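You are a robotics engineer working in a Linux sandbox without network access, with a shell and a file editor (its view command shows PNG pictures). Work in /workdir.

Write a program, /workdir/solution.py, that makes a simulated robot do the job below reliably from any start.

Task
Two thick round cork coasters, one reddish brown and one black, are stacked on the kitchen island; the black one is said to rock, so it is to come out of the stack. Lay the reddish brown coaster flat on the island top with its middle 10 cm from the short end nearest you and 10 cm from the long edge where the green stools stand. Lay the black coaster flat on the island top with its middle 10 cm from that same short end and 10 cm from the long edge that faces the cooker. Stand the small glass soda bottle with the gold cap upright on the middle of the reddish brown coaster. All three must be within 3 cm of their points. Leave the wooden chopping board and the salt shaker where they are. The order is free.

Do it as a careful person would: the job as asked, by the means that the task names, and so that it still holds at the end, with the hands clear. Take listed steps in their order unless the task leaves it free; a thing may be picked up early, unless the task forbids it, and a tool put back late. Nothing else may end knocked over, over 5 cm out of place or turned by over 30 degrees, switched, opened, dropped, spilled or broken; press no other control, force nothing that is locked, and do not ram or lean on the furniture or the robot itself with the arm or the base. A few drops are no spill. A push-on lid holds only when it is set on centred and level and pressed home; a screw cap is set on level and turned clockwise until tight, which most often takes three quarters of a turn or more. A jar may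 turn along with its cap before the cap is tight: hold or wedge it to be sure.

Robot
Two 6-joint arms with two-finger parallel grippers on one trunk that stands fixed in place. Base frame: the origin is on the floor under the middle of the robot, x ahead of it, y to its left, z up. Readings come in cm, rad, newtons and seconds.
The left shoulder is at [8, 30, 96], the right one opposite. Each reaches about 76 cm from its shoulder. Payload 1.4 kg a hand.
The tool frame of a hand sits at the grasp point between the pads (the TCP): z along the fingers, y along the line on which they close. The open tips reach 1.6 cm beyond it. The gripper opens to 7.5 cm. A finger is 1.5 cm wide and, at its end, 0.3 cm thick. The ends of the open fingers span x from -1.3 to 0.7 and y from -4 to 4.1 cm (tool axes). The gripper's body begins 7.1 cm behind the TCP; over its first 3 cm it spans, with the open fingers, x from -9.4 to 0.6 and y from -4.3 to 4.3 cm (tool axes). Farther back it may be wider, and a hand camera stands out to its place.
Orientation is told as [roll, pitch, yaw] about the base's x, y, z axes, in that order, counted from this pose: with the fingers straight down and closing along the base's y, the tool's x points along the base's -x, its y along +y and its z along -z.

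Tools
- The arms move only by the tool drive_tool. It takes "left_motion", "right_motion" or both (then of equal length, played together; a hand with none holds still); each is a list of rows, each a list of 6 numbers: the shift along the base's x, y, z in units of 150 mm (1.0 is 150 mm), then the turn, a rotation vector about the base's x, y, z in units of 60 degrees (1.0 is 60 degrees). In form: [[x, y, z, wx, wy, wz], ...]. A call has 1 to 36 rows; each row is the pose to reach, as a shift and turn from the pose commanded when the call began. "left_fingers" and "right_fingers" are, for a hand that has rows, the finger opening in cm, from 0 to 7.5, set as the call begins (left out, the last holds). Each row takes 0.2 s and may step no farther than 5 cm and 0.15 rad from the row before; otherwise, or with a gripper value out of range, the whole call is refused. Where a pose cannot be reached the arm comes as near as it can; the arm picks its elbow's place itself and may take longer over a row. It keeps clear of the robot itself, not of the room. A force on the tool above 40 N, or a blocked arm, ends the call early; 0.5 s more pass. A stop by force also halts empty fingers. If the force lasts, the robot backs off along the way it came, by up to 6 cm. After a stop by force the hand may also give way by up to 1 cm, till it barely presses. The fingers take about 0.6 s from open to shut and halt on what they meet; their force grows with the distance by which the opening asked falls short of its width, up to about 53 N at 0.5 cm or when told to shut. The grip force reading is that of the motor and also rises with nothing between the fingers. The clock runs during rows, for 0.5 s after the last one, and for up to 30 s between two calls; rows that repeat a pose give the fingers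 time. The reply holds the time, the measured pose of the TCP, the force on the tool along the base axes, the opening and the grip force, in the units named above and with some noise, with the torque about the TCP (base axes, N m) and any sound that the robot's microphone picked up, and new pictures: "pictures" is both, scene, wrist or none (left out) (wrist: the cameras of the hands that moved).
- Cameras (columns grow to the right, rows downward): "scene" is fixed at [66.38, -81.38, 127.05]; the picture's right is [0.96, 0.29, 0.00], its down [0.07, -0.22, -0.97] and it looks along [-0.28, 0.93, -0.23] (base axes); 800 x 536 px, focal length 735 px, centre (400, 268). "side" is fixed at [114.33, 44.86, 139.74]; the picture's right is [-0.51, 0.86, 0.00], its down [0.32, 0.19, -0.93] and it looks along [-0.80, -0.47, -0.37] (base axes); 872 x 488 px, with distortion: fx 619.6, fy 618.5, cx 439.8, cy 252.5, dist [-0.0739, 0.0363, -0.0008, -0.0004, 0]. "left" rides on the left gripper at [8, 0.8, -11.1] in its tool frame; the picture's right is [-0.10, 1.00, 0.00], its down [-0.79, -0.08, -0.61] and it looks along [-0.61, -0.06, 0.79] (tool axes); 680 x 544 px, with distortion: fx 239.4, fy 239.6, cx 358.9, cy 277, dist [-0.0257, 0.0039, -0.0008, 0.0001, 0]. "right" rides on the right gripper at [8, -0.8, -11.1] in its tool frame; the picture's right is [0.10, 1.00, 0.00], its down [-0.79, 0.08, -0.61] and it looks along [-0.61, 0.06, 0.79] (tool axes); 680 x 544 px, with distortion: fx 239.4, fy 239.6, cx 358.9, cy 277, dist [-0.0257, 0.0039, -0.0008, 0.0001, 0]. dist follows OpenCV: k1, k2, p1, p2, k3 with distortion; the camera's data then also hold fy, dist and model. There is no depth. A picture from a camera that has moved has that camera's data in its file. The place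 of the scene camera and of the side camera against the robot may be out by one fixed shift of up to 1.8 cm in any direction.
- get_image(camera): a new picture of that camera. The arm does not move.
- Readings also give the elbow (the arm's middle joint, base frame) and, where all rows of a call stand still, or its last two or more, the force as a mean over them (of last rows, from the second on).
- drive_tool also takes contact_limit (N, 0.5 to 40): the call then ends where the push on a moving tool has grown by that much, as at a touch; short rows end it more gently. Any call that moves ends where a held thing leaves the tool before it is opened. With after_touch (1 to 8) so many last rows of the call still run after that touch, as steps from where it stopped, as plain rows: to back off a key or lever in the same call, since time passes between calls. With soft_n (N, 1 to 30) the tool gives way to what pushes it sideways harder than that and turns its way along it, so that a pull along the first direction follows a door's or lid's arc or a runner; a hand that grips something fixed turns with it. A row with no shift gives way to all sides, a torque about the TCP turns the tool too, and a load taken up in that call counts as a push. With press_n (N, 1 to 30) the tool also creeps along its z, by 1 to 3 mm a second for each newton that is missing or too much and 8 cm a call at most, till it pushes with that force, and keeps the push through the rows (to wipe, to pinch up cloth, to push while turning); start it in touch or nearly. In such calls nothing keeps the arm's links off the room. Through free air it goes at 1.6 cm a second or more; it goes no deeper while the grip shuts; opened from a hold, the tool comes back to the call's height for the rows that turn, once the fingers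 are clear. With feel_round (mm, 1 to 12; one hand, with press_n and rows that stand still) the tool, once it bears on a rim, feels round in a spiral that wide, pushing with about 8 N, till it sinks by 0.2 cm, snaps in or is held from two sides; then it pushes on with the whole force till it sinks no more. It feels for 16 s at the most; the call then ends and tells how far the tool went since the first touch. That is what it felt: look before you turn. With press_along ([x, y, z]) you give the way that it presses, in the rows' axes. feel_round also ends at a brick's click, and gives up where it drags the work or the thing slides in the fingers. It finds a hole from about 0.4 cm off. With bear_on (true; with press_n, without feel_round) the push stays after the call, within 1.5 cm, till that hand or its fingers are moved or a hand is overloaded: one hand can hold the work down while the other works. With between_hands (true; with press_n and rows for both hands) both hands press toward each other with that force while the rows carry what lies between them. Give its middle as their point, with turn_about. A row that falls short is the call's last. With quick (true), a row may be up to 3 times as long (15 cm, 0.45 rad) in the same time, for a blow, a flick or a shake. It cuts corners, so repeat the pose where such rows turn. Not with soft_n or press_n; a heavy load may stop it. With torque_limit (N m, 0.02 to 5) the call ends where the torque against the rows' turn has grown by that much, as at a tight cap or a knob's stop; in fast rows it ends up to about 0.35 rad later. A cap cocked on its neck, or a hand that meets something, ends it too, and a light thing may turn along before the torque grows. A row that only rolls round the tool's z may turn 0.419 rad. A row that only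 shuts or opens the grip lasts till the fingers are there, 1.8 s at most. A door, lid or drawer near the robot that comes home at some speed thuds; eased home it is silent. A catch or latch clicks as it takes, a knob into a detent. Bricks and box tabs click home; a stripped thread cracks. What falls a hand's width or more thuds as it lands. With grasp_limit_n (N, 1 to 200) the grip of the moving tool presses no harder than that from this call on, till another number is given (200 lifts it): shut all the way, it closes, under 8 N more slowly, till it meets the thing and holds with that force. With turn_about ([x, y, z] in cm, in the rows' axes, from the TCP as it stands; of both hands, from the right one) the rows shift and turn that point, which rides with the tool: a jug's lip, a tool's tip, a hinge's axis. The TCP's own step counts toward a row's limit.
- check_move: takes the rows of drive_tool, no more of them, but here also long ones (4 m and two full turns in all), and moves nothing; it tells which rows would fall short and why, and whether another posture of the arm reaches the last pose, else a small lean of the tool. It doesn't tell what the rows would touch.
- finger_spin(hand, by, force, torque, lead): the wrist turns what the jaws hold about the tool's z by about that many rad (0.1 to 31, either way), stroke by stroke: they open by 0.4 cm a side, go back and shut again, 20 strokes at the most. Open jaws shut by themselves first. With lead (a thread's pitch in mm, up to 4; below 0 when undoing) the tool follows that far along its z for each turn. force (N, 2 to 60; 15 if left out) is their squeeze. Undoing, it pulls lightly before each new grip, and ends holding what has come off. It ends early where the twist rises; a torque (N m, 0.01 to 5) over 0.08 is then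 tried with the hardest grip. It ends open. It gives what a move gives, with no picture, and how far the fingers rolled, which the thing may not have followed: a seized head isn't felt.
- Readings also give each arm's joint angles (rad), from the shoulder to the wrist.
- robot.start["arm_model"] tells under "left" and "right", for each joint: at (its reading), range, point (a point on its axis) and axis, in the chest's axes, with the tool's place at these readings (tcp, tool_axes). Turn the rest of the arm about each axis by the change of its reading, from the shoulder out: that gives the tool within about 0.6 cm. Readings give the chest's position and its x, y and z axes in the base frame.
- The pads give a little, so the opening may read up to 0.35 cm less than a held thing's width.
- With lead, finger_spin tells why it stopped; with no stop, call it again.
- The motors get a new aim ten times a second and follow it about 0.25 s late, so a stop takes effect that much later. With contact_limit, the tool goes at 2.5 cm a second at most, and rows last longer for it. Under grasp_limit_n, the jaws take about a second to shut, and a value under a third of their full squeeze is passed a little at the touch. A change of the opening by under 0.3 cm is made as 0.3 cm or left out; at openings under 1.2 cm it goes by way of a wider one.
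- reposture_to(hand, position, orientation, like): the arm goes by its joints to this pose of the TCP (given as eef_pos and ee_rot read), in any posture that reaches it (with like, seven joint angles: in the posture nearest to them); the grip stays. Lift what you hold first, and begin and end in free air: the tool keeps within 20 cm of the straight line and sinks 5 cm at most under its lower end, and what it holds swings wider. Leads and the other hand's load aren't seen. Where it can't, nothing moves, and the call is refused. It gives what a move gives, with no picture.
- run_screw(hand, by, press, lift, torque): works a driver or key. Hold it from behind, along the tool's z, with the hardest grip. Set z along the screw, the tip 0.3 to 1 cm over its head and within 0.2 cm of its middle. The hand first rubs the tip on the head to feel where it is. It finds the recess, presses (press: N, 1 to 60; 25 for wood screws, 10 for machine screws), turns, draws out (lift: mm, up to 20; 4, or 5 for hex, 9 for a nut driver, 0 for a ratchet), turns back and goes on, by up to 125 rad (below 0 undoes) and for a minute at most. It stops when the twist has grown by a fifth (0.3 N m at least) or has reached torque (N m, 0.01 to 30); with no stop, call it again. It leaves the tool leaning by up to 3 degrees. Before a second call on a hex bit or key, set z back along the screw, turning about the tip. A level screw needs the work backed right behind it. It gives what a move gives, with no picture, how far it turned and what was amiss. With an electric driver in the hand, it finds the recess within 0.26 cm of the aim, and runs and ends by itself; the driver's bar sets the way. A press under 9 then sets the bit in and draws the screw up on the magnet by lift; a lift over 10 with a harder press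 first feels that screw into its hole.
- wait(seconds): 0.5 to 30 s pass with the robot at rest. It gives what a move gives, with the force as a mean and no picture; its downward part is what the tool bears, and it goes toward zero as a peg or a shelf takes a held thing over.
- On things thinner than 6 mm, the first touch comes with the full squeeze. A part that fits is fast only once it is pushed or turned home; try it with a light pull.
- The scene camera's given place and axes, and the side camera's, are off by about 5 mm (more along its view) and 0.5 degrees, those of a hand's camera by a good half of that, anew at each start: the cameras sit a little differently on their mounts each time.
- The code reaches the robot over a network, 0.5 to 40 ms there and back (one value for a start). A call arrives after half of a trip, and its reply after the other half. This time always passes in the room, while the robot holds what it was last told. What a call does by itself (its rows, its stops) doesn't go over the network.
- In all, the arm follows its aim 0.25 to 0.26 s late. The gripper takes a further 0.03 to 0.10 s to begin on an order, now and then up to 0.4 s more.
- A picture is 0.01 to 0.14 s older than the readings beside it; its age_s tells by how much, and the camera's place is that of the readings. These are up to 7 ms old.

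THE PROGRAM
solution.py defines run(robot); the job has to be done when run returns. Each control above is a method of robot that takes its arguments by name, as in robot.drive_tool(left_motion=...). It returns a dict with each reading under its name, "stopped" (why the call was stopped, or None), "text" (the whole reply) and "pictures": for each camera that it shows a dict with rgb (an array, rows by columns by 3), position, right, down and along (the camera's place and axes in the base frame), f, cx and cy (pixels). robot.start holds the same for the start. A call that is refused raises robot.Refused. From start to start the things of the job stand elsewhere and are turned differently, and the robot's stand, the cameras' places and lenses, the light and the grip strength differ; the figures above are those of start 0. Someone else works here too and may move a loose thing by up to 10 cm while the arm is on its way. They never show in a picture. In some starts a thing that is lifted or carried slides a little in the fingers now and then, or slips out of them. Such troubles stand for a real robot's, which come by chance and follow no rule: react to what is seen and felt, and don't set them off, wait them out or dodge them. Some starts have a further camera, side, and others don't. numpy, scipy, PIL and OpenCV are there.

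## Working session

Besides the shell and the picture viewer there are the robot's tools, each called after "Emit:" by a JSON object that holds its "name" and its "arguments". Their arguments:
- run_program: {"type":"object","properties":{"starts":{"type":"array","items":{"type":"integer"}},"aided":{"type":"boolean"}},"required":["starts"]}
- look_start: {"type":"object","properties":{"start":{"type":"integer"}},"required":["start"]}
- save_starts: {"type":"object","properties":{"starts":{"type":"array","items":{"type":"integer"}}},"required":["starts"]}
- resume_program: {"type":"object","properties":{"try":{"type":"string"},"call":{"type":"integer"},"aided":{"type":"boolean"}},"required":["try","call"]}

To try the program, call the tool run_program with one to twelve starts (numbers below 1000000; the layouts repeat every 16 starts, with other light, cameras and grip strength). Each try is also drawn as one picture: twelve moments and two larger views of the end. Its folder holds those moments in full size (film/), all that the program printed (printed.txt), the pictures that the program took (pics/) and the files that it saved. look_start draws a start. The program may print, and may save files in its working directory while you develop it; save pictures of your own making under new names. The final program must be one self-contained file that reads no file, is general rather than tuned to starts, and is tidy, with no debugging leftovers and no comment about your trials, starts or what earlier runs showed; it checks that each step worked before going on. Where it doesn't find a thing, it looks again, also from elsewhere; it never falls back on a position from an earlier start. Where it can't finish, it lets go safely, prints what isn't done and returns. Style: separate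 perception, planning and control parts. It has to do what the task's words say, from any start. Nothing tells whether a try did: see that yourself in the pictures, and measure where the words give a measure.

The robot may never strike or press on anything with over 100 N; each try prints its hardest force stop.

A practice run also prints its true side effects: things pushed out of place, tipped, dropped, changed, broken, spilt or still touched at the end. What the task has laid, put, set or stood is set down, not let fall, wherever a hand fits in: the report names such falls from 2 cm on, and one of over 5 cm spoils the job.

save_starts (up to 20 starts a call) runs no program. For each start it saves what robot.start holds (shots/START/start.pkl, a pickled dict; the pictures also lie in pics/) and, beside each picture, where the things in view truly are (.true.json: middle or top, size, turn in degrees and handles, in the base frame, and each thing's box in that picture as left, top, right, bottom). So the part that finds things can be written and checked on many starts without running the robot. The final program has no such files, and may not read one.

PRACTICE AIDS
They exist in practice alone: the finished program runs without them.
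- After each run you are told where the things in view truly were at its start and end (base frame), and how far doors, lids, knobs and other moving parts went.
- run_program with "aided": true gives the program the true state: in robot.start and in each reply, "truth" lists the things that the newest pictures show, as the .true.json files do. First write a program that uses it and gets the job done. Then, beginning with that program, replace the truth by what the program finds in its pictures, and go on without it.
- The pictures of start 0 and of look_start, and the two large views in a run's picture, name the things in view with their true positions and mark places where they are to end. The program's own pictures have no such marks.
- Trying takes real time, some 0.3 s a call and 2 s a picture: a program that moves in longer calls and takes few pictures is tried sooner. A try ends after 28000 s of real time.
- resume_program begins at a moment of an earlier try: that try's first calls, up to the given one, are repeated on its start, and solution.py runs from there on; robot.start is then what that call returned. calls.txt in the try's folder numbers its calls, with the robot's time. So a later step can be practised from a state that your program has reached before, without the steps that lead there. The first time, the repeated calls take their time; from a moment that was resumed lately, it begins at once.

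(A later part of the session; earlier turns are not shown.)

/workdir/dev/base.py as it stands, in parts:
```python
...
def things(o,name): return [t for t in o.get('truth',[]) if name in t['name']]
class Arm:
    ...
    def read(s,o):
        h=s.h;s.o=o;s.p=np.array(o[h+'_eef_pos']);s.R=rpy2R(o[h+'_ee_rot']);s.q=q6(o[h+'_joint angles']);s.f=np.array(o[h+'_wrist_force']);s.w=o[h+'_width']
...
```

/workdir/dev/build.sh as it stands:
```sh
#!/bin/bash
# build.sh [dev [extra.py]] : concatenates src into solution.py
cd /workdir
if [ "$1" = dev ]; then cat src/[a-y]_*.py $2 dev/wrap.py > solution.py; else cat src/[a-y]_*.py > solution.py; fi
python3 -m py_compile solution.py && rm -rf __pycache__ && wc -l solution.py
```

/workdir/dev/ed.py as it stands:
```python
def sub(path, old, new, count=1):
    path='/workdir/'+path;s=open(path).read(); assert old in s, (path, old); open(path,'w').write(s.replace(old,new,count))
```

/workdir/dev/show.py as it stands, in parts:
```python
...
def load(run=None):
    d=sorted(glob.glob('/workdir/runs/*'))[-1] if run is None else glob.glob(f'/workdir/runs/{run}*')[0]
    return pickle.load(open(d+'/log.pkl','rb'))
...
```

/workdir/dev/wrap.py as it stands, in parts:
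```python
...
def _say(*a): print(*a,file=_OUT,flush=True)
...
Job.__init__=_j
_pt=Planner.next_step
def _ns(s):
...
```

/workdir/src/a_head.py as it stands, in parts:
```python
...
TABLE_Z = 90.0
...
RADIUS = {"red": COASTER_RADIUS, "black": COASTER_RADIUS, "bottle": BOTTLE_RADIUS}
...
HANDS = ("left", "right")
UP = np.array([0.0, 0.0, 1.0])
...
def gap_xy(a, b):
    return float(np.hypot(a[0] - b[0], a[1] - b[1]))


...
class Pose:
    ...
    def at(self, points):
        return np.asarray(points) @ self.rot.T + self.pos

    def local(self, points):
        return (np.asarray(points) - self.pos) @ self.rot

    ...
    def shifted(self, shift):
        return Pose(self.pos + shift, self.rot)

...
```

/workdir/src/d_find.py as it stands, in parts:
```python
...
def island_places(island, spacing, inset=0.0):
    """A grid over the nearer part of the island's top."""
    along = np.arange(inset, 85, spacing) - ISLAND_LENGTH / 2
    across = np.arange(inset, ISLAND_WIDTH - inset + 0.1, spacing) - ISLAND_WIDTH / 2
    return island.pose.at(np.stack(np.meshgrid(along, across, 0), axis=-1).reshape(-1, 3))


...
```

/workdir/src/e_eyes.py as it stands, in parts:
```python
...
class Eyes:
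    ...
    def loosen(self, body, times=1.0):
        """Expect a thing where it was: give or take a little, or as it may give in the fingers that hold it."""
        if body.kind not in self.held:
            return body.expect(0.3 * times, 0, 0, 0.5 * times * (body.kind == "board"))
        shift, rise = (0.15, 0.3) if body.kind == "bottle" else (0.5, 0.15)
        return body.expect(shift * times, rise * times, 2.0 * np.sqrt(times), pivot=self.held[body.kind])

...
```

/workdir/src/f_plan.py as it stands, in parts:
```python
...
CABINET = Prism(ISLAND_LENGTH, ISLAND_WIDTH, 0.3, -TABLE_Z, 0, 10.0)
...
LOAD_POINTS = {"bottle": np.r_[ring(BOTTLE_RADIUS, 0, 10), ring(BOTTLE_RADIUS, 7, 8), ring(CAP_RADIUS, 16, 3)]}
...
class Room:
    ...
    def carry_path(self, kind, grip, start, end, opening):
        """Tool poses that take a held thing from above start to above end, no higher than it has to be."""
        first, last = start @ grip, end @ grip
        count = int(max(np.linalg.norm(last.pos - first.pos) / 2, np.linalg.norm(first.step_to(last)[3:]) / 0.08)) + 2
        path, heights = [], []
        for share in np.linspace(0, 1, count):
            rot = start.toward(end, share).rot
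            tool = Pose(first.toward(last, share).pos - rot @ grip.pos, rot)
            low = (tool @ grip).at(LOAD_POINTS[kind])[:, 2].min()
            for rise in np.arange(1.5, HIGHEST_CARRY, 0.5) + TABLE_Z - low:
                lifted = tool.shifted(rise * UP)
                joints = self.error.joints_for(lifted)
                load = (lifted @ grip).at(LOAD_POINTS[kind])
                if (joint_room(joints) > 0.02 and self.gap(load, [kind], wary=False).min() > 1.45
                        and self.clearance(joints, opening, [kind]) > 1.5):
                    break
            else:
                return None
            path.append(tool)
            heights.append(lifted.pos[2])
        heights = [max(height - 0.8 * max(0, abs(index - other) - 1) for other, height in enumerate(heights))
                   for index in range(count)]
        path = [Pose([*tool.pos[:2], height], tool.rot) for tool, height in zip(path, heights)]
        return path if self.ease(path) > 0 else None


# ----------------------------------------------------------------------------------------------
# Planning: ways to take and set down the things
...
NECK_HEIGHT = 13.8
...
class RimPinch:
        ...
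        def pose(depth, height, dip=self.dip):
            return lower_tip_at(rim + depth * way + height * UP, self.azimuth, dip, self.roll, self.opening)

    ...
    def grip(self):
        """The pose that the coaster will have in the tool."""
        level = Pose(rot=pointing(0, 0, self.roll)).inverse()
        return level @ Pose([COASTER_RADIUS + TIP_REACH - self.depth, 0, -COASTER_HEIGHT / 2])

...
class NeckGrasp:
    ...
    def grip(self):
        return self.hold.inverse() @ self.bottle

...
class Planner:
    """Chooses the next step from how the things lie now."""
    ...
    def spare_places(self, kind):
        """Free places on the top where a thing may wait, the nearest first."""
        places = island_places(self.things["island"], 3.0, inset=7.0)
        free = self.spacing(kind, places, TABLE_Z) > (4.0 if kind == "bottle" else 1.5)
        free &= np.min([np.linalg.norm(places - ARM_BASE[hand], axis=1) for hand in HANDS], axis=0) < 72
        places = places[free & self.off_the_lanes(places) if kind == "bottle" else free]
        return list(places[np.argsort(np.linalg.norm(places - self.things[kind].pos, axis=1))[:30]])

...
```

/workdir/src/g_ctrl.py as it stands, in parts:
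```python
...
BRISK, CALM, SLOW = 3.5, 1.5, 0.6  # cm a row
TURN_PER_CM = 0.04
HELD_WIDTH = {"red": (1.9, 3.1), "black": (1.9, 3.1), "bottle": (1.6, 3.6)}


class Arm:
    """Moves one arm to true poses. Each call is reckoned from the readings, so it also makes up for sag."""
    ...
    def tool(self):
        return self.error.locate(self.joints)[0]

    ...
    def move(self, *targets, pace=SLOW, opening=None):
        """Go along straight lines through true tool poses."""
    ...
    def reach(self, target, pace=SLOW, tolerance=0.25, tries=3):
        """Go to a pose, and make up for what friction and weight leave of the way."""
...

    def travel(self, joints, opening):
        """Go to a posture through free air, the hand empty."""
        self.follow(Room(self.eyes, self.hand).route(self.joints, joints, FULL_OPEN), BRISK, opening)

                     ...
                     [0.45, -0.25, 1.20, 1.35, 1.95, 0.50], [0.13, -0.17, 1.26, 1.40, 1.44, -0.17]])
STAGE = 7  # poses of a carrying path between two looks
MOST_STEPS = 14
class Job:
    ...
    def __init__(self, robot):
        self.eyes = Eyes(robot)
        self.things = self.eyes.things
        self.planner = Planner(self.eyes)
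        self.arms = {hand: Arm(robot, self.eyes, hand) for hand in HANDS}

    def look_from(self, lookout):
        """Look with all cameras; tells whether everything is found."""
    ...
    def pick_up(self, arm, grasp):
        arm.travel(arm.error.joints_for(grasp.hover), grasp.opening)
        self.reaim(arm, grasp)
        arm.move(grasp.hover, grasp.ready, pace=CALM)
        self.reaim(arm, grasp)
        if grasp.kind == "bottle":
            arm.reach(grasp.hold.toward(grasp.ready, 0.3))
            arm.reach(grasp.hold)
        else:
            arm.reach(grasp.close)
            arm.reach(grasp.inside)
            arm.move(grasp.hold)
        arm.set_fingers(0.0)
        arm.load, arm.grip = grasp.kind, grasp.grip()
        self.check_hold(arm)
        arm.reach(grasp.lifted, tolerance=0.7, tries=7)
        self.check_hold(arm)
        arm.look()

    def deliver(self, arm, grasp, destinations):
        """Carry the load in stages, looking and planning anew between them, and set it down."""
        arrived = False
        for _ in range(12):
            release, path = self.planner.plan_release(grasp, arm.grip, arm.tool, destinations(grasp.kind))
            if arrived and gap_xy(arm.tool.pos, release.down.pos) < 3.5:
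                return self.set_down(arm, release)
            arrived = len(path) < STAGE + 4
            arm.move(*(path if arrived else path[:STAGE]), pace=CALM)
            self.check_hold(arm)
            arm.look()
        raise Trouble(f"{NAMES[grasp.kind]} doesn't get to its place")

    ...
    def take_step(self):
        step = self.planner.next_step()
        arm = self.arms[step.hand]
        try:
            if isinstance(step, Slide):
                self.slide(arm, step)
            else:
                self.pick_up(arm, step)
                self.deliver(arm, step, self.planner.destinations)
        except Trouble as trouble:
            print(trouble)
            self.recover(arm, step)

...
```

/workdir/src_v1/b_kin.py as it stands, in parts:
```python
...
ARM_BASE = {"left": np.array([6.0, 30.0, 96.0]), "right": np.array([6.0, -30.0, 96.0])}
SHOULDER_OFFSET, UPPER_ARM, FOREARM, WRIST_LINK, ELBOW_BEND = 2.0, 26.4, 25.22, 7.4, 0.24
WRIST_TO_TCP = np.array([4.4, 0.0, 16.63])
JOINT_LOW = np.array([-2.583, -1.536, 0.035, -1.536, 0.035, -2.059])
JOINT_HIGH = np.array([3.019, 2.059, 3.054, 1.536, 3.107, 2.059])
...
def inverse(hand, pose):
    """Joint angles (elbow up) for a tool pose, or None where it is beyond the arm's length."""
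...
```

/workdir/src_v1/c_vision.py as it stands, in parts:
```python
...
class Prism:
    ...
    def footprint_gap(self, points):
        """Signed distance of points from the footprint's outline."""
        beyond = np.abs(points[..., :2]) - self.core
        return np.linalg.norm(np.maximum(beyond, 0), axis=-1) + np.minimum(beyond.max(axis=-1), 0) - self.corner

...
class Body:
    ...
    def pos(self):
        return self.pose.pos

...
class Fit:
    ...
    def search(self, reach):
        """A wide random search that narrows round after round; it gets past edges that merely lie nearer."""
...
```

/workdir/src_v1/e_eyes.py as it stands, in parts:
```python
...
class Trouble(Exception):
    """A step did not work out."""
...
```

View /tmp/lk.png

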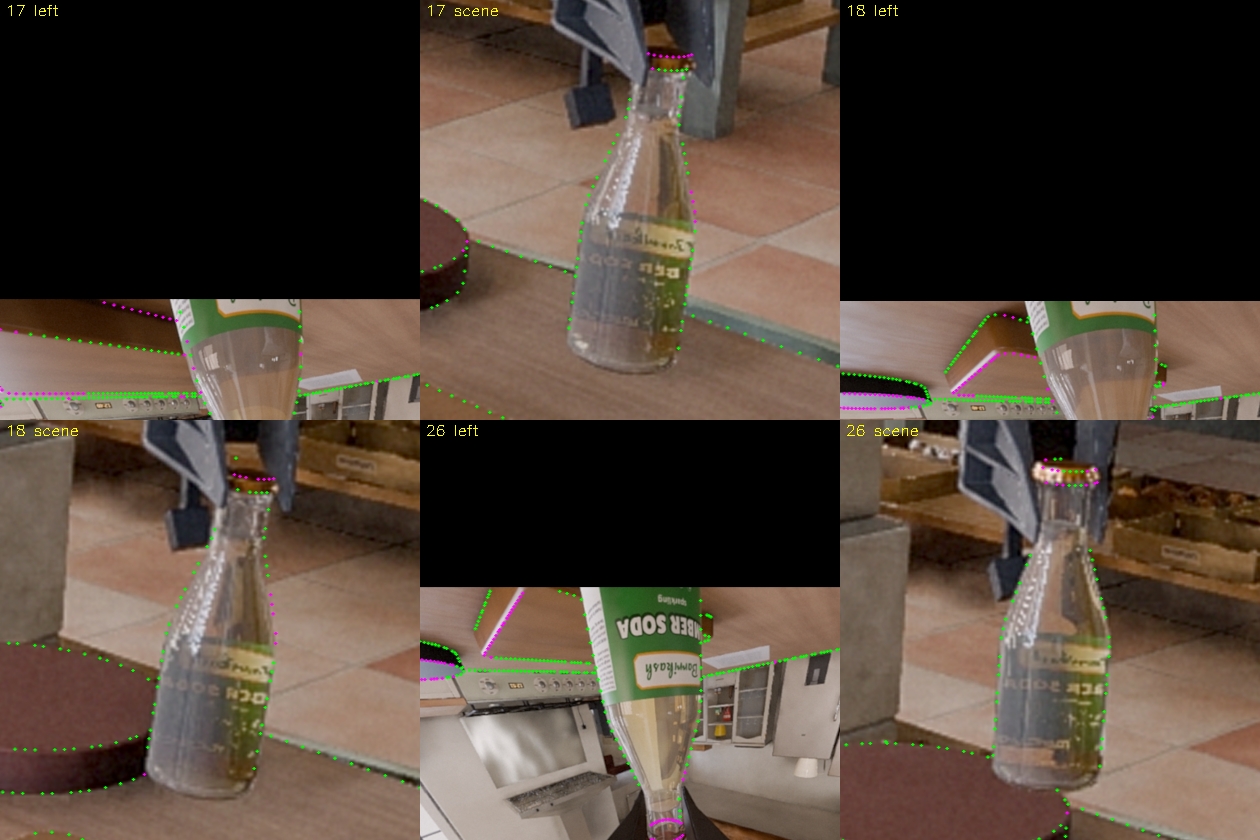

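```bash
cd /workdir/dev; python3 - <<'EOF'
from ed import sub
sub('src/b_kin.py','JOINT_LOW = np.array([-2.583, -1.536, 0.035,','JOINT_LOW = np.array([-2.583, -1.536, ELBOW_BEND,')
sub('src/g_ctrl.py','''    def travel(self, joints, opening):''','''    def rise(self, target):
        """Go up to a pose with a load. The soft arm takes several tries to bear the weight."""
        for _ in range(8):
            if self.tool.pos[2] > target.pos[2] - 0.5:
                return
            self.move(target)
        raise Trouble(f"the {self.hand} arm can't lift its load")

    def travel(self, joints, opening):''')
sub('src/g_ctrl.py','''        arm.reach(grasp.lifted, tolerance=0.7, tries=7)
''','''        arm.move(grasp.lifted)
        arm.rise(grasp.lifted)
''')
sub('src/g_ctrl.py','''    def deliver(self, arm, grasp, destinations):
        """Carry the load in stages, looking and planning anew between them, and set it down."""
        arrived = False
        for _ in range(12):
''','''    def deliver(self, arm, grasp, destinations, may_regrip=False):
        """Carry the load in stages, looking and planning anew between them, and set it down."""
        arrived = False
        for _ in range(12):
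''')
sub('src/g_ctrl.py','''            arrived = len(path) < STAGE + 4
''','''            arrived = len(path) < STAGE + 3
            if may_regrip and not arrived and arm.grip.inverse().pos[2] > NECK_HEIGHT + 1.3:
                self.regrips += 1
                raise Trouble("the bottle has slid in the fingers")
            arm.rise(path[0])
''')
sub('src/g_ctrl.py','self.deliver(arm, step, self.planner.destinations)','self.deliver(arm, step, self.planner.destinations, step.kind == "bottle" and self.regrips < 2)')
sub('src/g_ctrl.py','''        self.arms = {hand: Arm(robot, self.eyes, hand) for hand in HANDS}
''','''        self.arms = {hand: Arm(robot, self.eyes, hand) for hand in HANDS}
        self.regrips = 0
''')
sub('src/g_ctrl.py','STAGE = 7','STAGE = 6')
sub('src/f_plan.py','''        places = island_places(self.things["island"], 3.0, inset=7.0)
''','''        places = np.r_[[[*self.things[kind].pos[:2], TABLE_Z]], island_places(self.things["island"], 3.0, inset=7.0)]
''')
sub('src/f_plan.py','''        free &= np.min([np''','''        free &= CABINET.footprint_gap(self.things["island"].pose.local(places)) < -1.0 - RADIUS[kind] * 0.7
        free &= np.min([np''')
sub('src/f_plan.py','axis=0) < 72','axis=0) < 75')
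sub('src/f_plan.py','''                    break
            else:
                return None
            path.append(tool)
            heights.append(lifted.pos[2])
        heights = [max(height - 0.8 * max(0, abs(index - other) - 1) for other, height in enumerate(heights))
                   for index in range(count)]
''','''                    path.append(tool)
                    heights.append(lifted.pos[2])
                    break
            else:
                if share > 0:
                    return None
        heights = [max(height - 0.8 * max(0, abs(index - other) - 1) for other, height in enumerate(heights))
                   for index in range(len(path))]
''')
sub('src/e_eyes.py','shift, rise = (0.15, 0.3) if body.kind == "bottle" else (0.5, 0.15)','shift, rise = (0.15, 0.5) if body.kind == "bottle" else (0.5, 0.15)')
# wrapper: the held thing in the tool
s=open('/workdir/dev/wrap.py').read()
s=s.replace('''_pt=Planner.next_step''','''_al=Arm.look
def _look(s,*a):
    _al(s,*a)
    if s.load:
        g=s.grip.inverse().pos;b=s.eyes.things[s.load]
        _say('GRIP',s.load,'h%.1f r%.1f'%(g[2],np.hypot(*g[:2])),'low %.1f'%(b.pose.at(LOAD_POINTS[s.load])[:,2].min()-90),'F',s.eyes.reading[s.hand+'_grip_force'])
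Arm.look=_look
_pt=Planner.next_step''')
open('/workdir/dev/wrap.py','w').write(s)
EOF
python3 t_plan.py | cut -c1-200; cd ..; dev/build.sh dev
for d in runs/009_* runs/010_*; do echo -n "$(basename $d) "; grep -E '^L' $d/log.txt | grep -o 'ambe\[[^]]*\]' | awk -F'[ ,\\]]+' '$3>98.5{printf "%.1f ", $3-98.25}'; echo; done
```

```text
0 True red:laz-55d17>[48. 19.]hi97 r1,1 black:raz0d5>[ 48. -31.]hi95 r1,1 bottle:laz-35d10>[48. 19.]hi94 r1,1 3s
1 True red:laz-45d5>[48. 24.]hi97 r1,1 black:raz-10d17>[ 48. -26.]hi95 r1,1 bottle:laz-5d10>[48. 24.]hi94 r1,1 4s
2 True red:laz-55d17>[48. 19.]hi97 r1,1 black:raz0d5>[ 48. -31.]hi95 r1,1 bottle:laz-45d10>[48. 19.]hi94 r1,1 4s
3 True red:laz-55d5>[53. 19.]hi97 r1,1 black:raz-5d5>[ 53. -31.]hi95 r1,1 bottle:laz-50d10>[53. 19.]hi94 r1,1 4s
4 True red:laz-45d5>[48. 24.]hi97 r1,1 black:raz-10d17>[ 48. -26.]hi95 r1,1 bottle:laz-15d10>[48. 24.]hi94 r1,1 4s
5 True red:laz-45d5>[48. 19.]hi97 r1,1 black:raz-10d17>[ 48. -31.]hi95 r1,1 bottle:laz-35d10>[48. 19.]hi94 r1,1 4s
6 True red:laz-45d5>[48. 24.]hi97 r1,1 black:raz0d9>[ 48. -26.]hi95 r1,1 bottle:laz-40d10>[48. 24.]hi94 r1,1 4s
7 True red:laz-55d17>[48. 29.]hi97 r1,1 black:raz5d5>[ 48. -21.]hi95 r1,1 bottle:laz-35d10>[48. 29.]hi94 r1,1 4s
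8 True red:laz-45d5>[43. 24.]hi97 r1,1 black:raz-10d17>[ 43. -26.]hi95 r1,1 bottle:laz-20d10>[43. 24.]hi94 r1,1 4s
9 True red:laz-45d5>[48. 34.]hi97 r1,1 black:raz-5d17>[ 48. -16.]hi95 r1,1 bottle:laz-20d10>[48. 34.]hi94 r1,1 3s
10 True red:laz-45d5>[43. 24.]hi97 r1,1 black:raz-10d17>[ 43. -26.]hi95 r1,1 bottle:laz-40d10>[43. 24.]hi94 r1,1 4s
11 True red:laz-55d17>[48. 24.]hi97 r1,1 black:raz5d5>[ 48. -26.]hi95 r1,1 bottle:laz-40d10>[48. 24.]hi94 r1,1 4s
12 True red:laz-45d5>[48. 29.]hi97 r1,1 black:raz-10d17>[ 48. -21.]hi95 r1,1 bottle:laz-35d10>[48. 29.]hi94 r1,1 4s
13 True red:laz-5d5>[38.  9.]hi97 r1,1 black:raz40d17>[ 73. -27.]hi95 r1,1 bottle:laz-25d10>[38.  9.]hi94 r1,1 5s
14 True red:laz-45d5>[48. 24.]hi97 r1,1 black:raz-10d17>[ 48. -26.]hi95 r1,1 bottle:laz-5d3>[48. 24.]hi94 r1,1 3s
15 True red:laz-45d5>[48. 24.]hi97 r1,1 black:raz-10d17>[ 48. -26.]hi95 r1,1 bottle:laz-10d3>[48. 24.]hi94 r1,1 3s
1822 solution.py
009_start32 1.2 4.2 5.2 2.5 
009_start33 1.8 1.7 5.2 2.5 
009_start35 0.7 5.7 2.5 
009_start40 
009_start45 1.0 3.3 3.5 2.5 
009_start46 1.8 2.2 5.0 5.2 2.3 
010_start34 1.2 5.7 2.3 
010_start36 1.2 2.8 6.0 2.3 
010_start37 1.2 4.8 5.3 2.5 
010_start38 1.0 5.8 5.0 2.5 
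010_start39 1.5 5.8 5.2 2.5 
010_start40 2.0 1.5 5.0 4.5 2.5 
010_start41 1.0 3.2 6.0 2.5 
010_start42 1.2 5.7 5.0 2.5 
010_start43 1.0 6.3 2.5 
010_start44 0.8 1.2 5.7 4.8 2.5 
010_start47 1.3 1.5 4.8 5.0 2.5 
010_start48 1.2 2.3 4.3 2.5 
```

```bash
cd /workdir/dev; python3 - <<'EOF'
from ed import sub
sub('src/g_ctrl.py','''    def travel(self, joints, opening):''','''    def carry(self, poses):
        """Take the load through poses, allowing for the arm's sagging more the farther it reaches."""
        reaches = np.array([gap_xy(pose.pos, ARM_BASE[self.hand]) for pose in (self.tool, *poses)])
        sags = SAG_PER_CM[self.load] * (reaches[1:] - reaches[0])
        self.move(*(pose.shifted(sag * UP) for pose, sag in zip(poses, sags)), pace=CALM)

    def travel(self, joints, opening):''')
sub('src/g_ctrl.py','arm.move(*(path if arrived else path[:STAGE]), pace=CALM)','arm.carry(path if arrived else path[:STAGE])')
sub('src/g_ctrl.py','TURN_PER_CM = 0.04\n','TURN_PER_CM = 0.04\nSAG_PER_CM = {"red": 0.03, "black": 0.03, "bottle": 0.08}\n')
EOF
cd ..; dev/build.sh dev
```

```text
1829 solution.py
```

Emit:
{"name": "run_program", "arguments": {"starts": [49,50,51,52,53,54,55,56,57,58,59,60], "aided": true}}

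```text
start 49: the program ran to its end; ended at 188 s after 147 calls; force stops 0; side effects: none; picture: runs/011_start49/film.png
truly, at the start (base frame, cm): cork trivet middle [57.6, -0.7, 96.4], turned -180.0 degrees; island top top [101.0, -0.5, 90.0], turned 0.0 degrees; cork trivet middle [58.6, -2.4, 94.0], turned -180.0 degrees; amber soda bottle middle [78.1, 28.8, 98.2], turned -12.0 degrees; right stool seat middle [65.9, 25.8, 74.7], slid to 13.5 (shut 0.0, open 14.0)
truly, at the end (base frame, cm): cork trivet middle [48.4, 24.0, 91.2], turned -180.0 degrees; island top top [101.0, -0.5, 90.0], turned 0.0 degrees; cork trivet middle [48.6, -25.8, 91.2], turned 157.0 degrees; amber soda bottle middle [48.5, 24.0, 100.7], turned -12.0 degrees
truly, parts that move: right stool seat slides from 0 (shut) to 140 (open) mm: 135 at the start, 135 to 135 on the way, 135 at the end
All three are in place.

start 50: the program ran to its end; ended at 186 s after 144 calls; force stops 0; side effects: none; picture: runs/011_start50/film.png
truly, at the start (base frame, cm): cork trivet middle [45.2, -5.7, 96.4], turned -180.0 degrees; island top top [101.0, -5.5, 90.0], turned 0.0 degrees; cork trivet middle [46.2, -7.4, 94.0], turned -180.0 degrees; amber soda bottle middle [65.4, 19.7, 98.2], turned 19.0 degrees; chopping board middle [56.7, -5.7, 91.4], turned 180.0 degrees; right stool seat middle [65.9, 20.8, 74.7], slid to 13.5 (shut 0.0, open 14.0)
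truly, at the end (base frame, cm): cork trivet middle [48.8, 19.0, 91.2], turned -164.0 degrees; island top top [101.0, -5.5, 90.0], turned 0.0 degrees; cork trivet middle [48.7, -30.9, 91.2], turned 155.0 degrees; amber soda bottle middle [48.9, 18.5, 100.6], turned 20.0 degrees
truly, parts that move: right stool seat slides from 0 (shut) to 140 (open) mm: 135 at the start, 135 to 135 on the way, 135 at the end
All three are in place.

start 51: the program ran to its end; ended at 181 s after 139 calls; force stops 0; side effects: none; picture: runs/011_start51/film.png
truly, at the start (base frame, cm): cork trivet middle [51.4, -5.7, 96.4], turned -180.0 degrees; island top top [106.0, -5.5, 90.0], turned 0.0 degrees; cork trivet middle [52.4, -7.4, 94.0], turned -180.0 degrees; amber soda bottle middle [66.3, 16.9, 98.2], turned 168.0 degrees; chopping board middle [62.9, -5.7, 91.4], turned 180.0 degrees; right stool seat middle [70.9, 20.8, 74.7], slid to 13.5 (shut 0.0, open 14.0)
truly, at the end (base frame, cm): cork trivet middle [53.8, 19.0, 91.2], turned -180.0 degrees; island top top [106.0, -5.5, 90.0], turned 0.0 degrees; cork trivet middle [53.2, -30.7, 91.2], turned 178.0 degrees; amber soda bottle middle [53.9, 18.6, 100.7], turned 168.0 degrees
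truly, parts that move: right stool seat slides from 0 (shut) to 140 (open) mm: 135 at the start, 135 to 135 on the way, 135 at the end
All three are in place.

start 52: the program ran to its end; ended at 198 s after 153 calls; force stops 0; side effects: none; picture: runs/011_start52/film.png
truly, at the start (base frame, cm): cork trivet middle [63.8, -0.7, 96.4], turned -180.0 degrees; island top top [101.0, -0.5, 90.0], turned 0.0 degrees; cork trivet middle [64.8, -2.4, 94.0], turned 180.0 degrees; amber soda bottle middle [77.1, 29.9, 98.2], turned -33.0 degrees; right stool seat middle [65.9, 25.8, 74.7], slid to 13.5 (shut 0.0, open 14.0)
truly, at the end (base frame, cm): cork trivet middle [48.8, 23.8, 91.2], turned 179.0 degrees; island top top [101.0, -0.5, 90.0], turned 0.0 degrees; cork trivet middle [48.2, -25.5, 91.2], turned 179.0 degrees; amber soda bottle middle [48.7, 23.9, 100.7], turned -34.0 degrees
truly, parts that move: right stool seat slides from 0 (shut) to 140 (open) mm: 135 at the start, 135 to 135 on the way, 135 at the end
All three are in place.

start 53: the program ran to its end; ended at 420 s after 270 calls; force stops 1, the hardest at 40 N; side effects: board was pushed out of place; board was to be left alone; picture: runs/011_start53/film.png
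truly, at the start (base frame, cm): cork trivet middle [58.6, -5.7, 96.4], turned -180.0 degrees; island top top [101.0, -5.5, 90.0], turned 0.0 degrees; cork trivet middle [59.6, -7.4, 94.0], turned -180.0 degrees; amber soda bottle middle [74.2, 22.4, 98.2], turned 84.0 degrees; right stool seat middle [65.9, 20.8, 74.7], slid to 13.5 (shut 0.0, open 14.0)
truly, at the end (base frame, cm): cork trivet middle [48.5, 18.9, 91.2], turned 179.0 degrees; island top top [101.0, -5.5, 90.0], turned 0.0 degrees; cork trivet middle [66.3, -2.4, 94.0], turned -171.0 degrees; amber soda bottle middle [74.2, 22.4, 98.2], turned 84.0 degrees
truly, parts that move: right stool seat slides from 0 (shut) to 140 (open) mm: 135 at the start, 135 to 135 on the way, 135 at the end
the black coaster is no longer where it was
the black coaster is not in the fingers
the right arm stopped: stopped in row 1 (right hand): the force on the tool passed its limit at 40 N (the readings are from after the stop); the commanded pose is now the measured one
Not in place: the black coaster, the bottle

start 54: the program ran to its end; ended at 190 s after 150 calls; force stops 0; side effects: none; picture: runs/011_start54/film.png
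truly, at the start (base frame, cm): cork trivet middle [49.5, 2.4, 96.4], turned -180.0 degrees; island top top [101.0, -0.5, 90.0], turned 0.0 degrees; cork trivet middle [50.5, 0.7, 94.0], turned -180.0 degrees; amber soda bottle middle [72.9, 25.5, 98.2], turned 47.0 degrees; right stool seat middle [65.9, 25.8, 74.7], slid to 13.5 (shut 0.0, open 14.0); chopping board middle [61.0, 2.4, 91.4], turned 180.0 degrees
truly, at the end (base frame, cm): cork trivet middle [48.7, 23.8, 91.2], turned 179.0 degrees; island top top [101.0, -0.5, 90.0], turned 0.0 degrees; cork trivet middle [48.8, -25.6, 91.2], turned 171.0 degrees; amber soda bottle middle [48.9, 23.4, 100.7], turned 47.0 degrees
truly, parts that move: right stool seat slides from 0 (shut) to 140 (open) mm: 135 at the start, 135 to 135 on the way, 135 at the end
All three are in place.

start 55: the program ran to its end; ended at 197 s after 147 calls; force stops 0; side effects: none; picture: runs/011_start55/film.png
truly, at the start (base frame, cm): cork trivet middle [45.7, 4.3, 96.4], turned -180.0 degrees; island top top [101.0, 4.5, 90.0], turned 0.0 degrees; cork trivet middle [46.7, 2.6, 94.0], turned 180.0 degrees; amber soda bottle middle [69.2, 33.8, 98.2], turned -118.0 degrees; chopping board middle [57.2, 4.3, 91.4], turned 180.0 degrees; right stool seat middle [65.9, 30.8, 74.7], slid to 13.5 (shut 0.0, open 14.0)
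truly, at the end (base frame, cm): cork trivet middle [48.4, 29.0, 91.2], turned -173.0 degrees; island top top [101.0, 4.5, 90.0], turned 0.0 degrees; cork trivet middle [48.7, -20.4, 91.2], turned 167.0 degrees; amber soda bottle middle [48.6, 29.7, 100.6], turned -118.0 degrees
truly, parts that move: right stool seat slides from 0 (shut) to 140 (open) mm: 135 at the start, 135 to 135 on the way, 135 at the end
All three are in place.

start 56: the program ran to its end; ended at 419 s after 258 calls; force stops 0; side effects: none; picture: runs/011_start56/film.png
truly, at the start (base frame, cm): cork trivet middle [58.3, -0.7, 96.4], turned -180.0 degrees; island top top [96.0, -0.5, 90.0], turned 0.0 degrees; cork trivet middle [59.3, -2.4, 94.0], turned 180.0 degrees; amber soda bottle middle [76.9, 27.2, 98.2], turned 172.0 degrees; right stool seat middle [60.9, 25.8, 74.7], slid to 13.5 (shut 0.0, open 14.0)
truly, at the end (base frame, cm): cork trivet middle [43.3, 23.8, 91.2], turned -177.0 degrees; island top top [96.0, -0.5, 90.0], turned 0.0 degrees; cork trivet middle [66.1, -3.5, 94.0], turned 173.0 degrees; amber soda bottle middle [76.9, 27.2, 98.2], turned 172.0 degrees
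truly, parts that move: right stool seat slides from 0 (shut) to 140 (open) mm: 135 at the start, 135 to 135 on the way, 135 at the end
the black coaster is no longer where it was
Not in place: the black coaster, the bottle

start 57: the program ran to its end; ended at 196 s after 150 calls; force stops 0; side effects: none; picture: runs/011_start57/film.png
truly, at the start (base frame, cm): cork trivet middle [53.1, 9.3, 96.4], turned -180.0 degrees; island top top [101.0, 9.5, 90.0], turned 0.0 degrees; cork trivet middle [54.1, 7.6, 94.0], turned 180.0 degrees; amber soda bottle middle [76.6, 31.0, 98.2], turned 60.0 degrees; right stool seat middle [65.9, 35.8, 74.7], slid to 13.5 (shut 0.0, open 14.0); chopping board middle [64.6, 9.3, 91.4], turned 180.0 degrees
truly, at the end (base frame, cm): cork trivet middle [48.8, 34.0, 91.2], turned -169.0 degrees; island top top [101.0, 9.5, 90.0], turned 0.0 degrees; cork trivet middle [48.9, -15.6, 91.2], turned -179.0 degrees; amber soda bottle middle [48.4, 34.5, 100.7], turned 59.0 degrees
truly, parts that move: right stool seat slides from 0 (shut) to 140 (open) mm: 135 at the start, 135 to 135 on the way, 135 at the end
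All three are in place.

start 58: the program ran to its end; ended at 215 s after 179 calls; force stops 0; side effects: none; picture: runs/011_start58/film.png
truly, at the start (base frame, cm): cork trivet middle [55.8, -0.7, 96.4], turned -180.0 degrees; island top top [96.0, -0.5, 90.0], turned 0.0 degrees; cork trivet middle [56.8, -2.4, 94.0], turned -180.0 degrees; amber soda bottle middle [65.1, 23.2, 98.2], turned -137.0 degrees; right stool seat middle [60.9, 25.8, 74.7], slid to 13.5 (shut 0.0, open 14.0); right stool lever middle [50.5, 28.7, 66.0], turned to -0.0 degrees (shut 0.0, open 14.0)
truly, at the end (base frame, cm): cork trivet middle [43.3, 23.7, 91.2], turned -177.0 degrees; island top top [96.0, -0.5, 90.0], turned 0.0 degrees; cork trivet middle [43.8, -25.6, 91.2], turned 168.0 degrees; amber soda bottle middle [43.5, 23.8, 100.7], turned -137.0 degrees
truly, parts that move: right stool seat slides from 0 (shut) to 140 (open) mm: 135 at the start, 135 to 135 on the way, 135 at the end; right stool lever turns from 0 (shut) to 14 (open) degrees: -0 at the start, -0 to -0 on the way, -0 at the end
All three are in place.

start 59: the program ran to its end; ended at 264 s after 195 calls; force stops 0; side effects: none; picture: runs/011_start59/film.png
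truly, at the start (base frame, cm): cork trivet middle [44.9, -0.7, 96.4], turned -180.0 degrees; island top top [101.0, -0.5, 90.0], turned 0.0 degrees; cork trivet middle [45.9, -2.4, 94.0], turned -180.0 degrees; amber soda bottle middle [65.3, 26.0, 98.2], turned -147.0 degrees; right stool seat middle [65.9, 25.8, 74.7], slid to 13.5 (shut 0.0, open 14.0); chopping board middle [56.4, -0.7, 91.4], turned -180.0 degrees
truly, at the end (base frame, cm): cork trivet middle [48.5, 23.8, 91.2], turned -170.0 degrees; island top top [101.0, -0.5, 90.0], turned 0.0 degrees; cork trivet middle [48.5, -26.0, 91.2], turned 160.0 degrees; amber soda bottle middle [48.7, 23.2, 100.6], turned -147.0 degrees
truly, parts that move: right stool seat slides from 0 (shut) to 140 (open) mm: 135 at the start, 135 to 135 on the way, 135 at the end
the black coaster is no longer where it was
All three are in place.

start 60: the program ran to its end; ended at 188 s after 145 calls; force stops 0; side effects: none; picture: runs/011_start60/film.png
truly, at the start (base frame, cm): cork trivet middle [62.0, 4.3, 96.4], turned -180.0 degrees; island top top [101.0, 4.5, 90.0], turned 0.0 degrees; cork trivet middle [63.0, 2.6, 94.0], turned -180.0 degrees; amber soda bottle middle [68.1, 31.2, 98.2], turned -160.0 degrees; right stool seat middle [65.9, 30.8, 74.7], slid to 13.5 (shut 0.0, open 14.0)
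truly, at the end (base frame, cm): cork trivet middle [48.5, 29.0, 91.2], turned -180.0 degrees; island top top [101.0, 4.5, 90.0], turned 0.0 degrees; cork trivet middle [48.7, -20.8, 91.2], turned 180.0 degrees; amber soda bottle middle [48.1, 29.1, 100.7], turned -159.0 degrees
truly, parts that move: right stool seat slides from 0 (shut) to 140 (open) mm: 135 at the start, 135 to 135 on the way, 135 at the end
All three are in place.
```

```bash
cd /workdir; cat > dev/lg.sh <<'EOF'
#!/bin/bash
# lg.sh run kind from-pattern n : log lines showing only one kind's estimate
f=/workdir/runs/$1/log.txt; n=$(grep -n -E "$3" $f | head -1 | cut -d: -f1)
tail -n +$n $f | python3 -c "
import sys,re
k='$2'
for l in sys.stdin:
    l=l.rstrip()
    if l[0]=='L':
        a,b,c=l.split('|');e=re.search(k+r'\[[^\]]*\]t\d+m[\d.]+',b);e=e and e.group(0)
        T=re.findall(r'(?:ambe' if k=='bottle' else r'(?:cork',c) if 0 else re.findall(('ambe' if k=='bottle' else 'cork')+r'(\[[^\]]*\]t\d+)',c)
        l=re.sub(r' (scene|side):[\d.]+','',a)+str(e)+' T'+' '.join(T)
    l=re.sub(r'\[ +','[',re.sub(r' +',' ',l)).replace('array','').replace(chr(39),'')
    print(l[:190])
" | head -${4:-40}
EOF
chmod +x dev/lg.sh; dev/lg.sh 011_start56 black 'PLAN black' 50; grep -c PLAN runs/011_start56/log.txt
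```

```text
PLAN black RimPinch goal [43.4 -25.2 90. ] {hand: right, azimuth: -5.0, roll: -90.0, dip: 17.0, depth: 2.4} 1s
#61 82 r travel<pick_up n15 p[45.3 -0.5 102.5] dip17 e[-0.2 0.2 0.7]0.7 f[-0. 0. 2.] w5.2
L9 right:0.90(0.3,1.2) black[59.7 -1.9 92.8]t0m0.92 T[43.3, 23.8, 91.2]t0 [59.3, -2.5, 94.0]t0
#65 86 r move<pick_up n7 p[46.9 -0.9 95. ] dip17 e[-0.1 -0.1 0.1]0.4 f[-0. 1. 4.] w5.2
L10 right:0.88(0.2,0.2) black[68.9 -2.9 92.8]t0m0.90 T[43.3, 23.8, 91.2]t0 [68.5, -3.4, 94.0]t0
TROUBLE the black coaster is no longer where it was
L11 left:0.88(0.0,0.1) right:0.88(0.1,0.0) black[69. -2.9 92.8]t0m0.90 T[43.3, 23.8, 91.2]t0 [68.5, -3.4, 94.0]t0
#74 93 r move<withdraw<recover n7 p[46.7 -0.7 100.8] dip17 e[-0.1 0. -1.4]1.5 f[-1. 1. -3.] w5.2
#75 96 r travel<look_from<look_around n16 p[33.1 -29.5 123. ] dip38 e[0.4 -0.2 0.7]0.6 f[-1. -1. -3.] w7.5
L12 left:0.89(0.0,0.1) right:0.90(0.1,0.5) black[69. -2.8 92.8]t0m0.89 T[43.3, 23.8, 91.2]t0 [68.5, -3.4, 94.0]t0
PLAN black Slide goal [43.4 -25.2 90. ] {hand: right, place: ([59.3, -1.6, 90. ]), swing: 0.0, dip: 32.0, roll: 90.0} 0s
#81 103 r travel<slide n15 p[63.4 -4.9 102.7] dip31 e[-0.6 0. 0.6]0.8 f[-1. -0. 1.] w0.0
L13 right:0.83(0.5,1.2) black[68.8 -2.9 92.8]t0m0.83 T[43.3, 23.8, 91.2]t0 [68.5, -3.4, 94.0]t0
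#85 108 r move<reach<slide n13 p[64.4 -5. 97.4] dip32 e[0.5 -0. 0.4]0.4 f[-0. -1. 2.] w0.0
#86 110 r move<reach<slide n3 p[63.9 -5.1 96.3] dip33 e[0. -0. -0.7]0.5 f[3. 1. 1.] w0.0
#87 111 r move<reach<slide n3 p[63.9 -5. 96.3] dip32 e[-0.1 0. -0.7]0.4 f[0. -0. -2.] w0.0
#88 118 r move<slide n36 p[54.3 -3.7 98.5] dip32 e[-0.1 0.1 -0.3]0.2 f[0. 0. -3.] w0.0
#89 120 r move<slide n6 p[54.4 -3.8 100.8] dip32 e[0.2 -0.1 0.1]0.1 f[1. -1. -3.] w0.0
#90 124 r travel<look_from<look_around n14 p[32.5 -29.1 123. ] dip40 e[-0. 0.1 0.9]0.5 f[-0. 2. -3.] w7.47
L14 left:0.89(0.1,0.1) right:0.89(0.2,0.9) black[66.9 -3. 92.8]t0m0.89 T[43.3, 23.8, 91.2]t0 [66.5, -3.6, 94.0]t0
PLAN black Slide goal [43.4 -25.2 90. ] {hand: right, place: ([59.3, -1.6, 90. ]), swing: 0.0, dip: 42.0, roll: 0.0} 0s
#96 130 r travel<slide n15 p[62. -5.5 102.4] dip42 e[-0.1 -0.4 0.2]0.3 f[-10. -4. -4.] w0.0
L15 right:0.85(0.3,0.5) black[66.9 -3. 92.8]t0m0.90 T[43.3, 23.8, 91.2]t0 [66.5, -3.6, 94.0]t0
#100 136 r move<reach<slide n12 p[62.5 -4.9 96.9] dip42 e[0.4 0.2 -0.4]0.3 f[9. 4. 2.] w0.0
#101 137 r move<reach<slide n3 p[62.1 -5.1 96.9] dip42 e[-0. -0. -0.3]0.3 f[3. 1. 0.] w0.0
#102 138 r move<reach<slide n2 p[62. -5.1 96.9] dip42 e[-0.1 -0. -0.3]0.6 f[0. 0. -2.] w0.0
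#103 146 r move<slide n36 p[54.7 -3.7 100.7] dip42 e[0. 0.1 0.3]0.1 f[-5. -4. -4.] w0.0
#104 147 r move<slide n3 p[54.7 -3.7 101.8] dip42 e[0.1 0. 0.3]0.4 f[-1. -1. -2.] w0.0
#105 150 r travel<look_from<look_around n14 p[32.7 -29.4 122.5] dip39 e[-0. -0.1 0.4]0.4 f[1. 1. -2.] w7.5
L16 left:0.89(0.0,0.1) right:0.90(0.1,0.6) black[66.9 -3. 92.8]t0m0.89 T[43.3, 23.8, 91.2]t0 [66.5, -3.6, 94.0]t0
PLAN black Slide goal [43.4 -25.2 90. ] {hand: right, place: ([59.3, -1.6, 90. ]), swing: 0.0, dip: 42.0, roll: 0.0} 0s
#111 157 r travel<slide n15 p[62.1 -5. 102.9] dip42 e[-0.1 0.1 0.5]0.9 f[-8. -5. -1.] w0.0
L17 right:0.85(0.2,0.6) black[66.9 -3. 92.8]t0m0.89 T[43.3, 23.8, 91.2]t0 [66.5, -3.6, 94.0]t0
#115 162 r move<reach<slide n13 p[62.4 -4.9 96.9] dip42 e[0.2 0.2 -0.4]0.4 f[5. 2. 2.] w0.0
#116 163 r move<reach<slide n3 p[62. -5.1 96.8] dip42 e[-0.1 -0. -0.4]0.4 f[-2. -0. -1.] w0.0
#117 165 r move<reach<slide n3 p[61.9 -5.2 97. ] dip43 e[-0.2 -0.2 -0.2]0.7 f[-2. -2. -3.] w0.0
#118 172 r move<slide n36 p[54.8 -4. 100. ] dip42 e[0.1 -0.1 -0.4]0.3 f[-2. -1. -2.] w0.0
#119 174 r move<slide n3 p[54.8 -4. 101.1] dip42 e[0. -0. 0.2]0.2 f[-4. -2. -4.] w0.0
#120 177 r travel<look_from<look_around n14 p[32.9 -29.3 122.8] dip39 e[0.2 -0. 0.7]0.1 f[0. 2. -3.] w7.45
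L18 left:0.89(0.0,0.1) right:0.90(0.1,0.6) black[67. -3. 92.8]t0m0.88 T[43.3, 23.8, 91.2]t0 [66.5, -3.6, 94.0]t0
PLAN black Slide goal [43.4 -25.2 90. ] {hand: right, place: ([59.3, -1.6, 90. ]), swing: 0.0, dip: 42.0, roll: 0.0} 0s
#126 184 r travel<slide n15 p[62. -5.1 102.8] dip41 e[-0.2 0. 0.5]0.8 f[6. 3. 2.] w0.0
L19 right:0.84(0.1,0.5) black[66.9 -3. 92.8]t0m0.89 T[43.3, 23.8, 91.2]t0 [66.5, -3.6, 94.0]t0
#130 189 r move<reach<slide n13 p[62.3 -4.9 96.9] dip42 e[0.2 0.1 -0.4]0.3 f[6. 4. 2.] w0.0
#131 190 r move<reach<slide n2 p[62.2 -5.1 96.9] dip42 e[0. 0.1 -0.3]0.2 f[1. 1. -0.] w0.0
#132 191 r move<reach<slide n2 p[61.9 -5. 96.9] dip43 e[-0.2 0. -0.4]0.7 f[-6. -2. -4.] w0.0
#133 199 r move<slide n36 p[54.6 -4.1 100.2] dip42 e[-0. -0.2 -0.1]0.4 f[-5. -3. -4.] w0.0
#134 200 r move<slide n3 p[54.5 -4.1 101.2] dip42 e[-0. -0.1 0.1]0.1 f[-1. -1. -3.] w0.0
#135 203 r travel<look_from<look_around n14 p[33.1 -28.9 122.7] dip38 e[0.4 0.3 0.6]0.5 f[-0. 2. -2.] w7.45
L20 left:0.89(0.0,0.1) right:0.90(0.1,0.5) black[67. -3. 92.8]t0m0.89 T[43.3, 23.8, 91.2]t0 [66.6, -3.6, 94.0]t0
14Exception ignored on flushing sys.stdout:
BrokenPipeError: [Errno 32] Broken pipe
```

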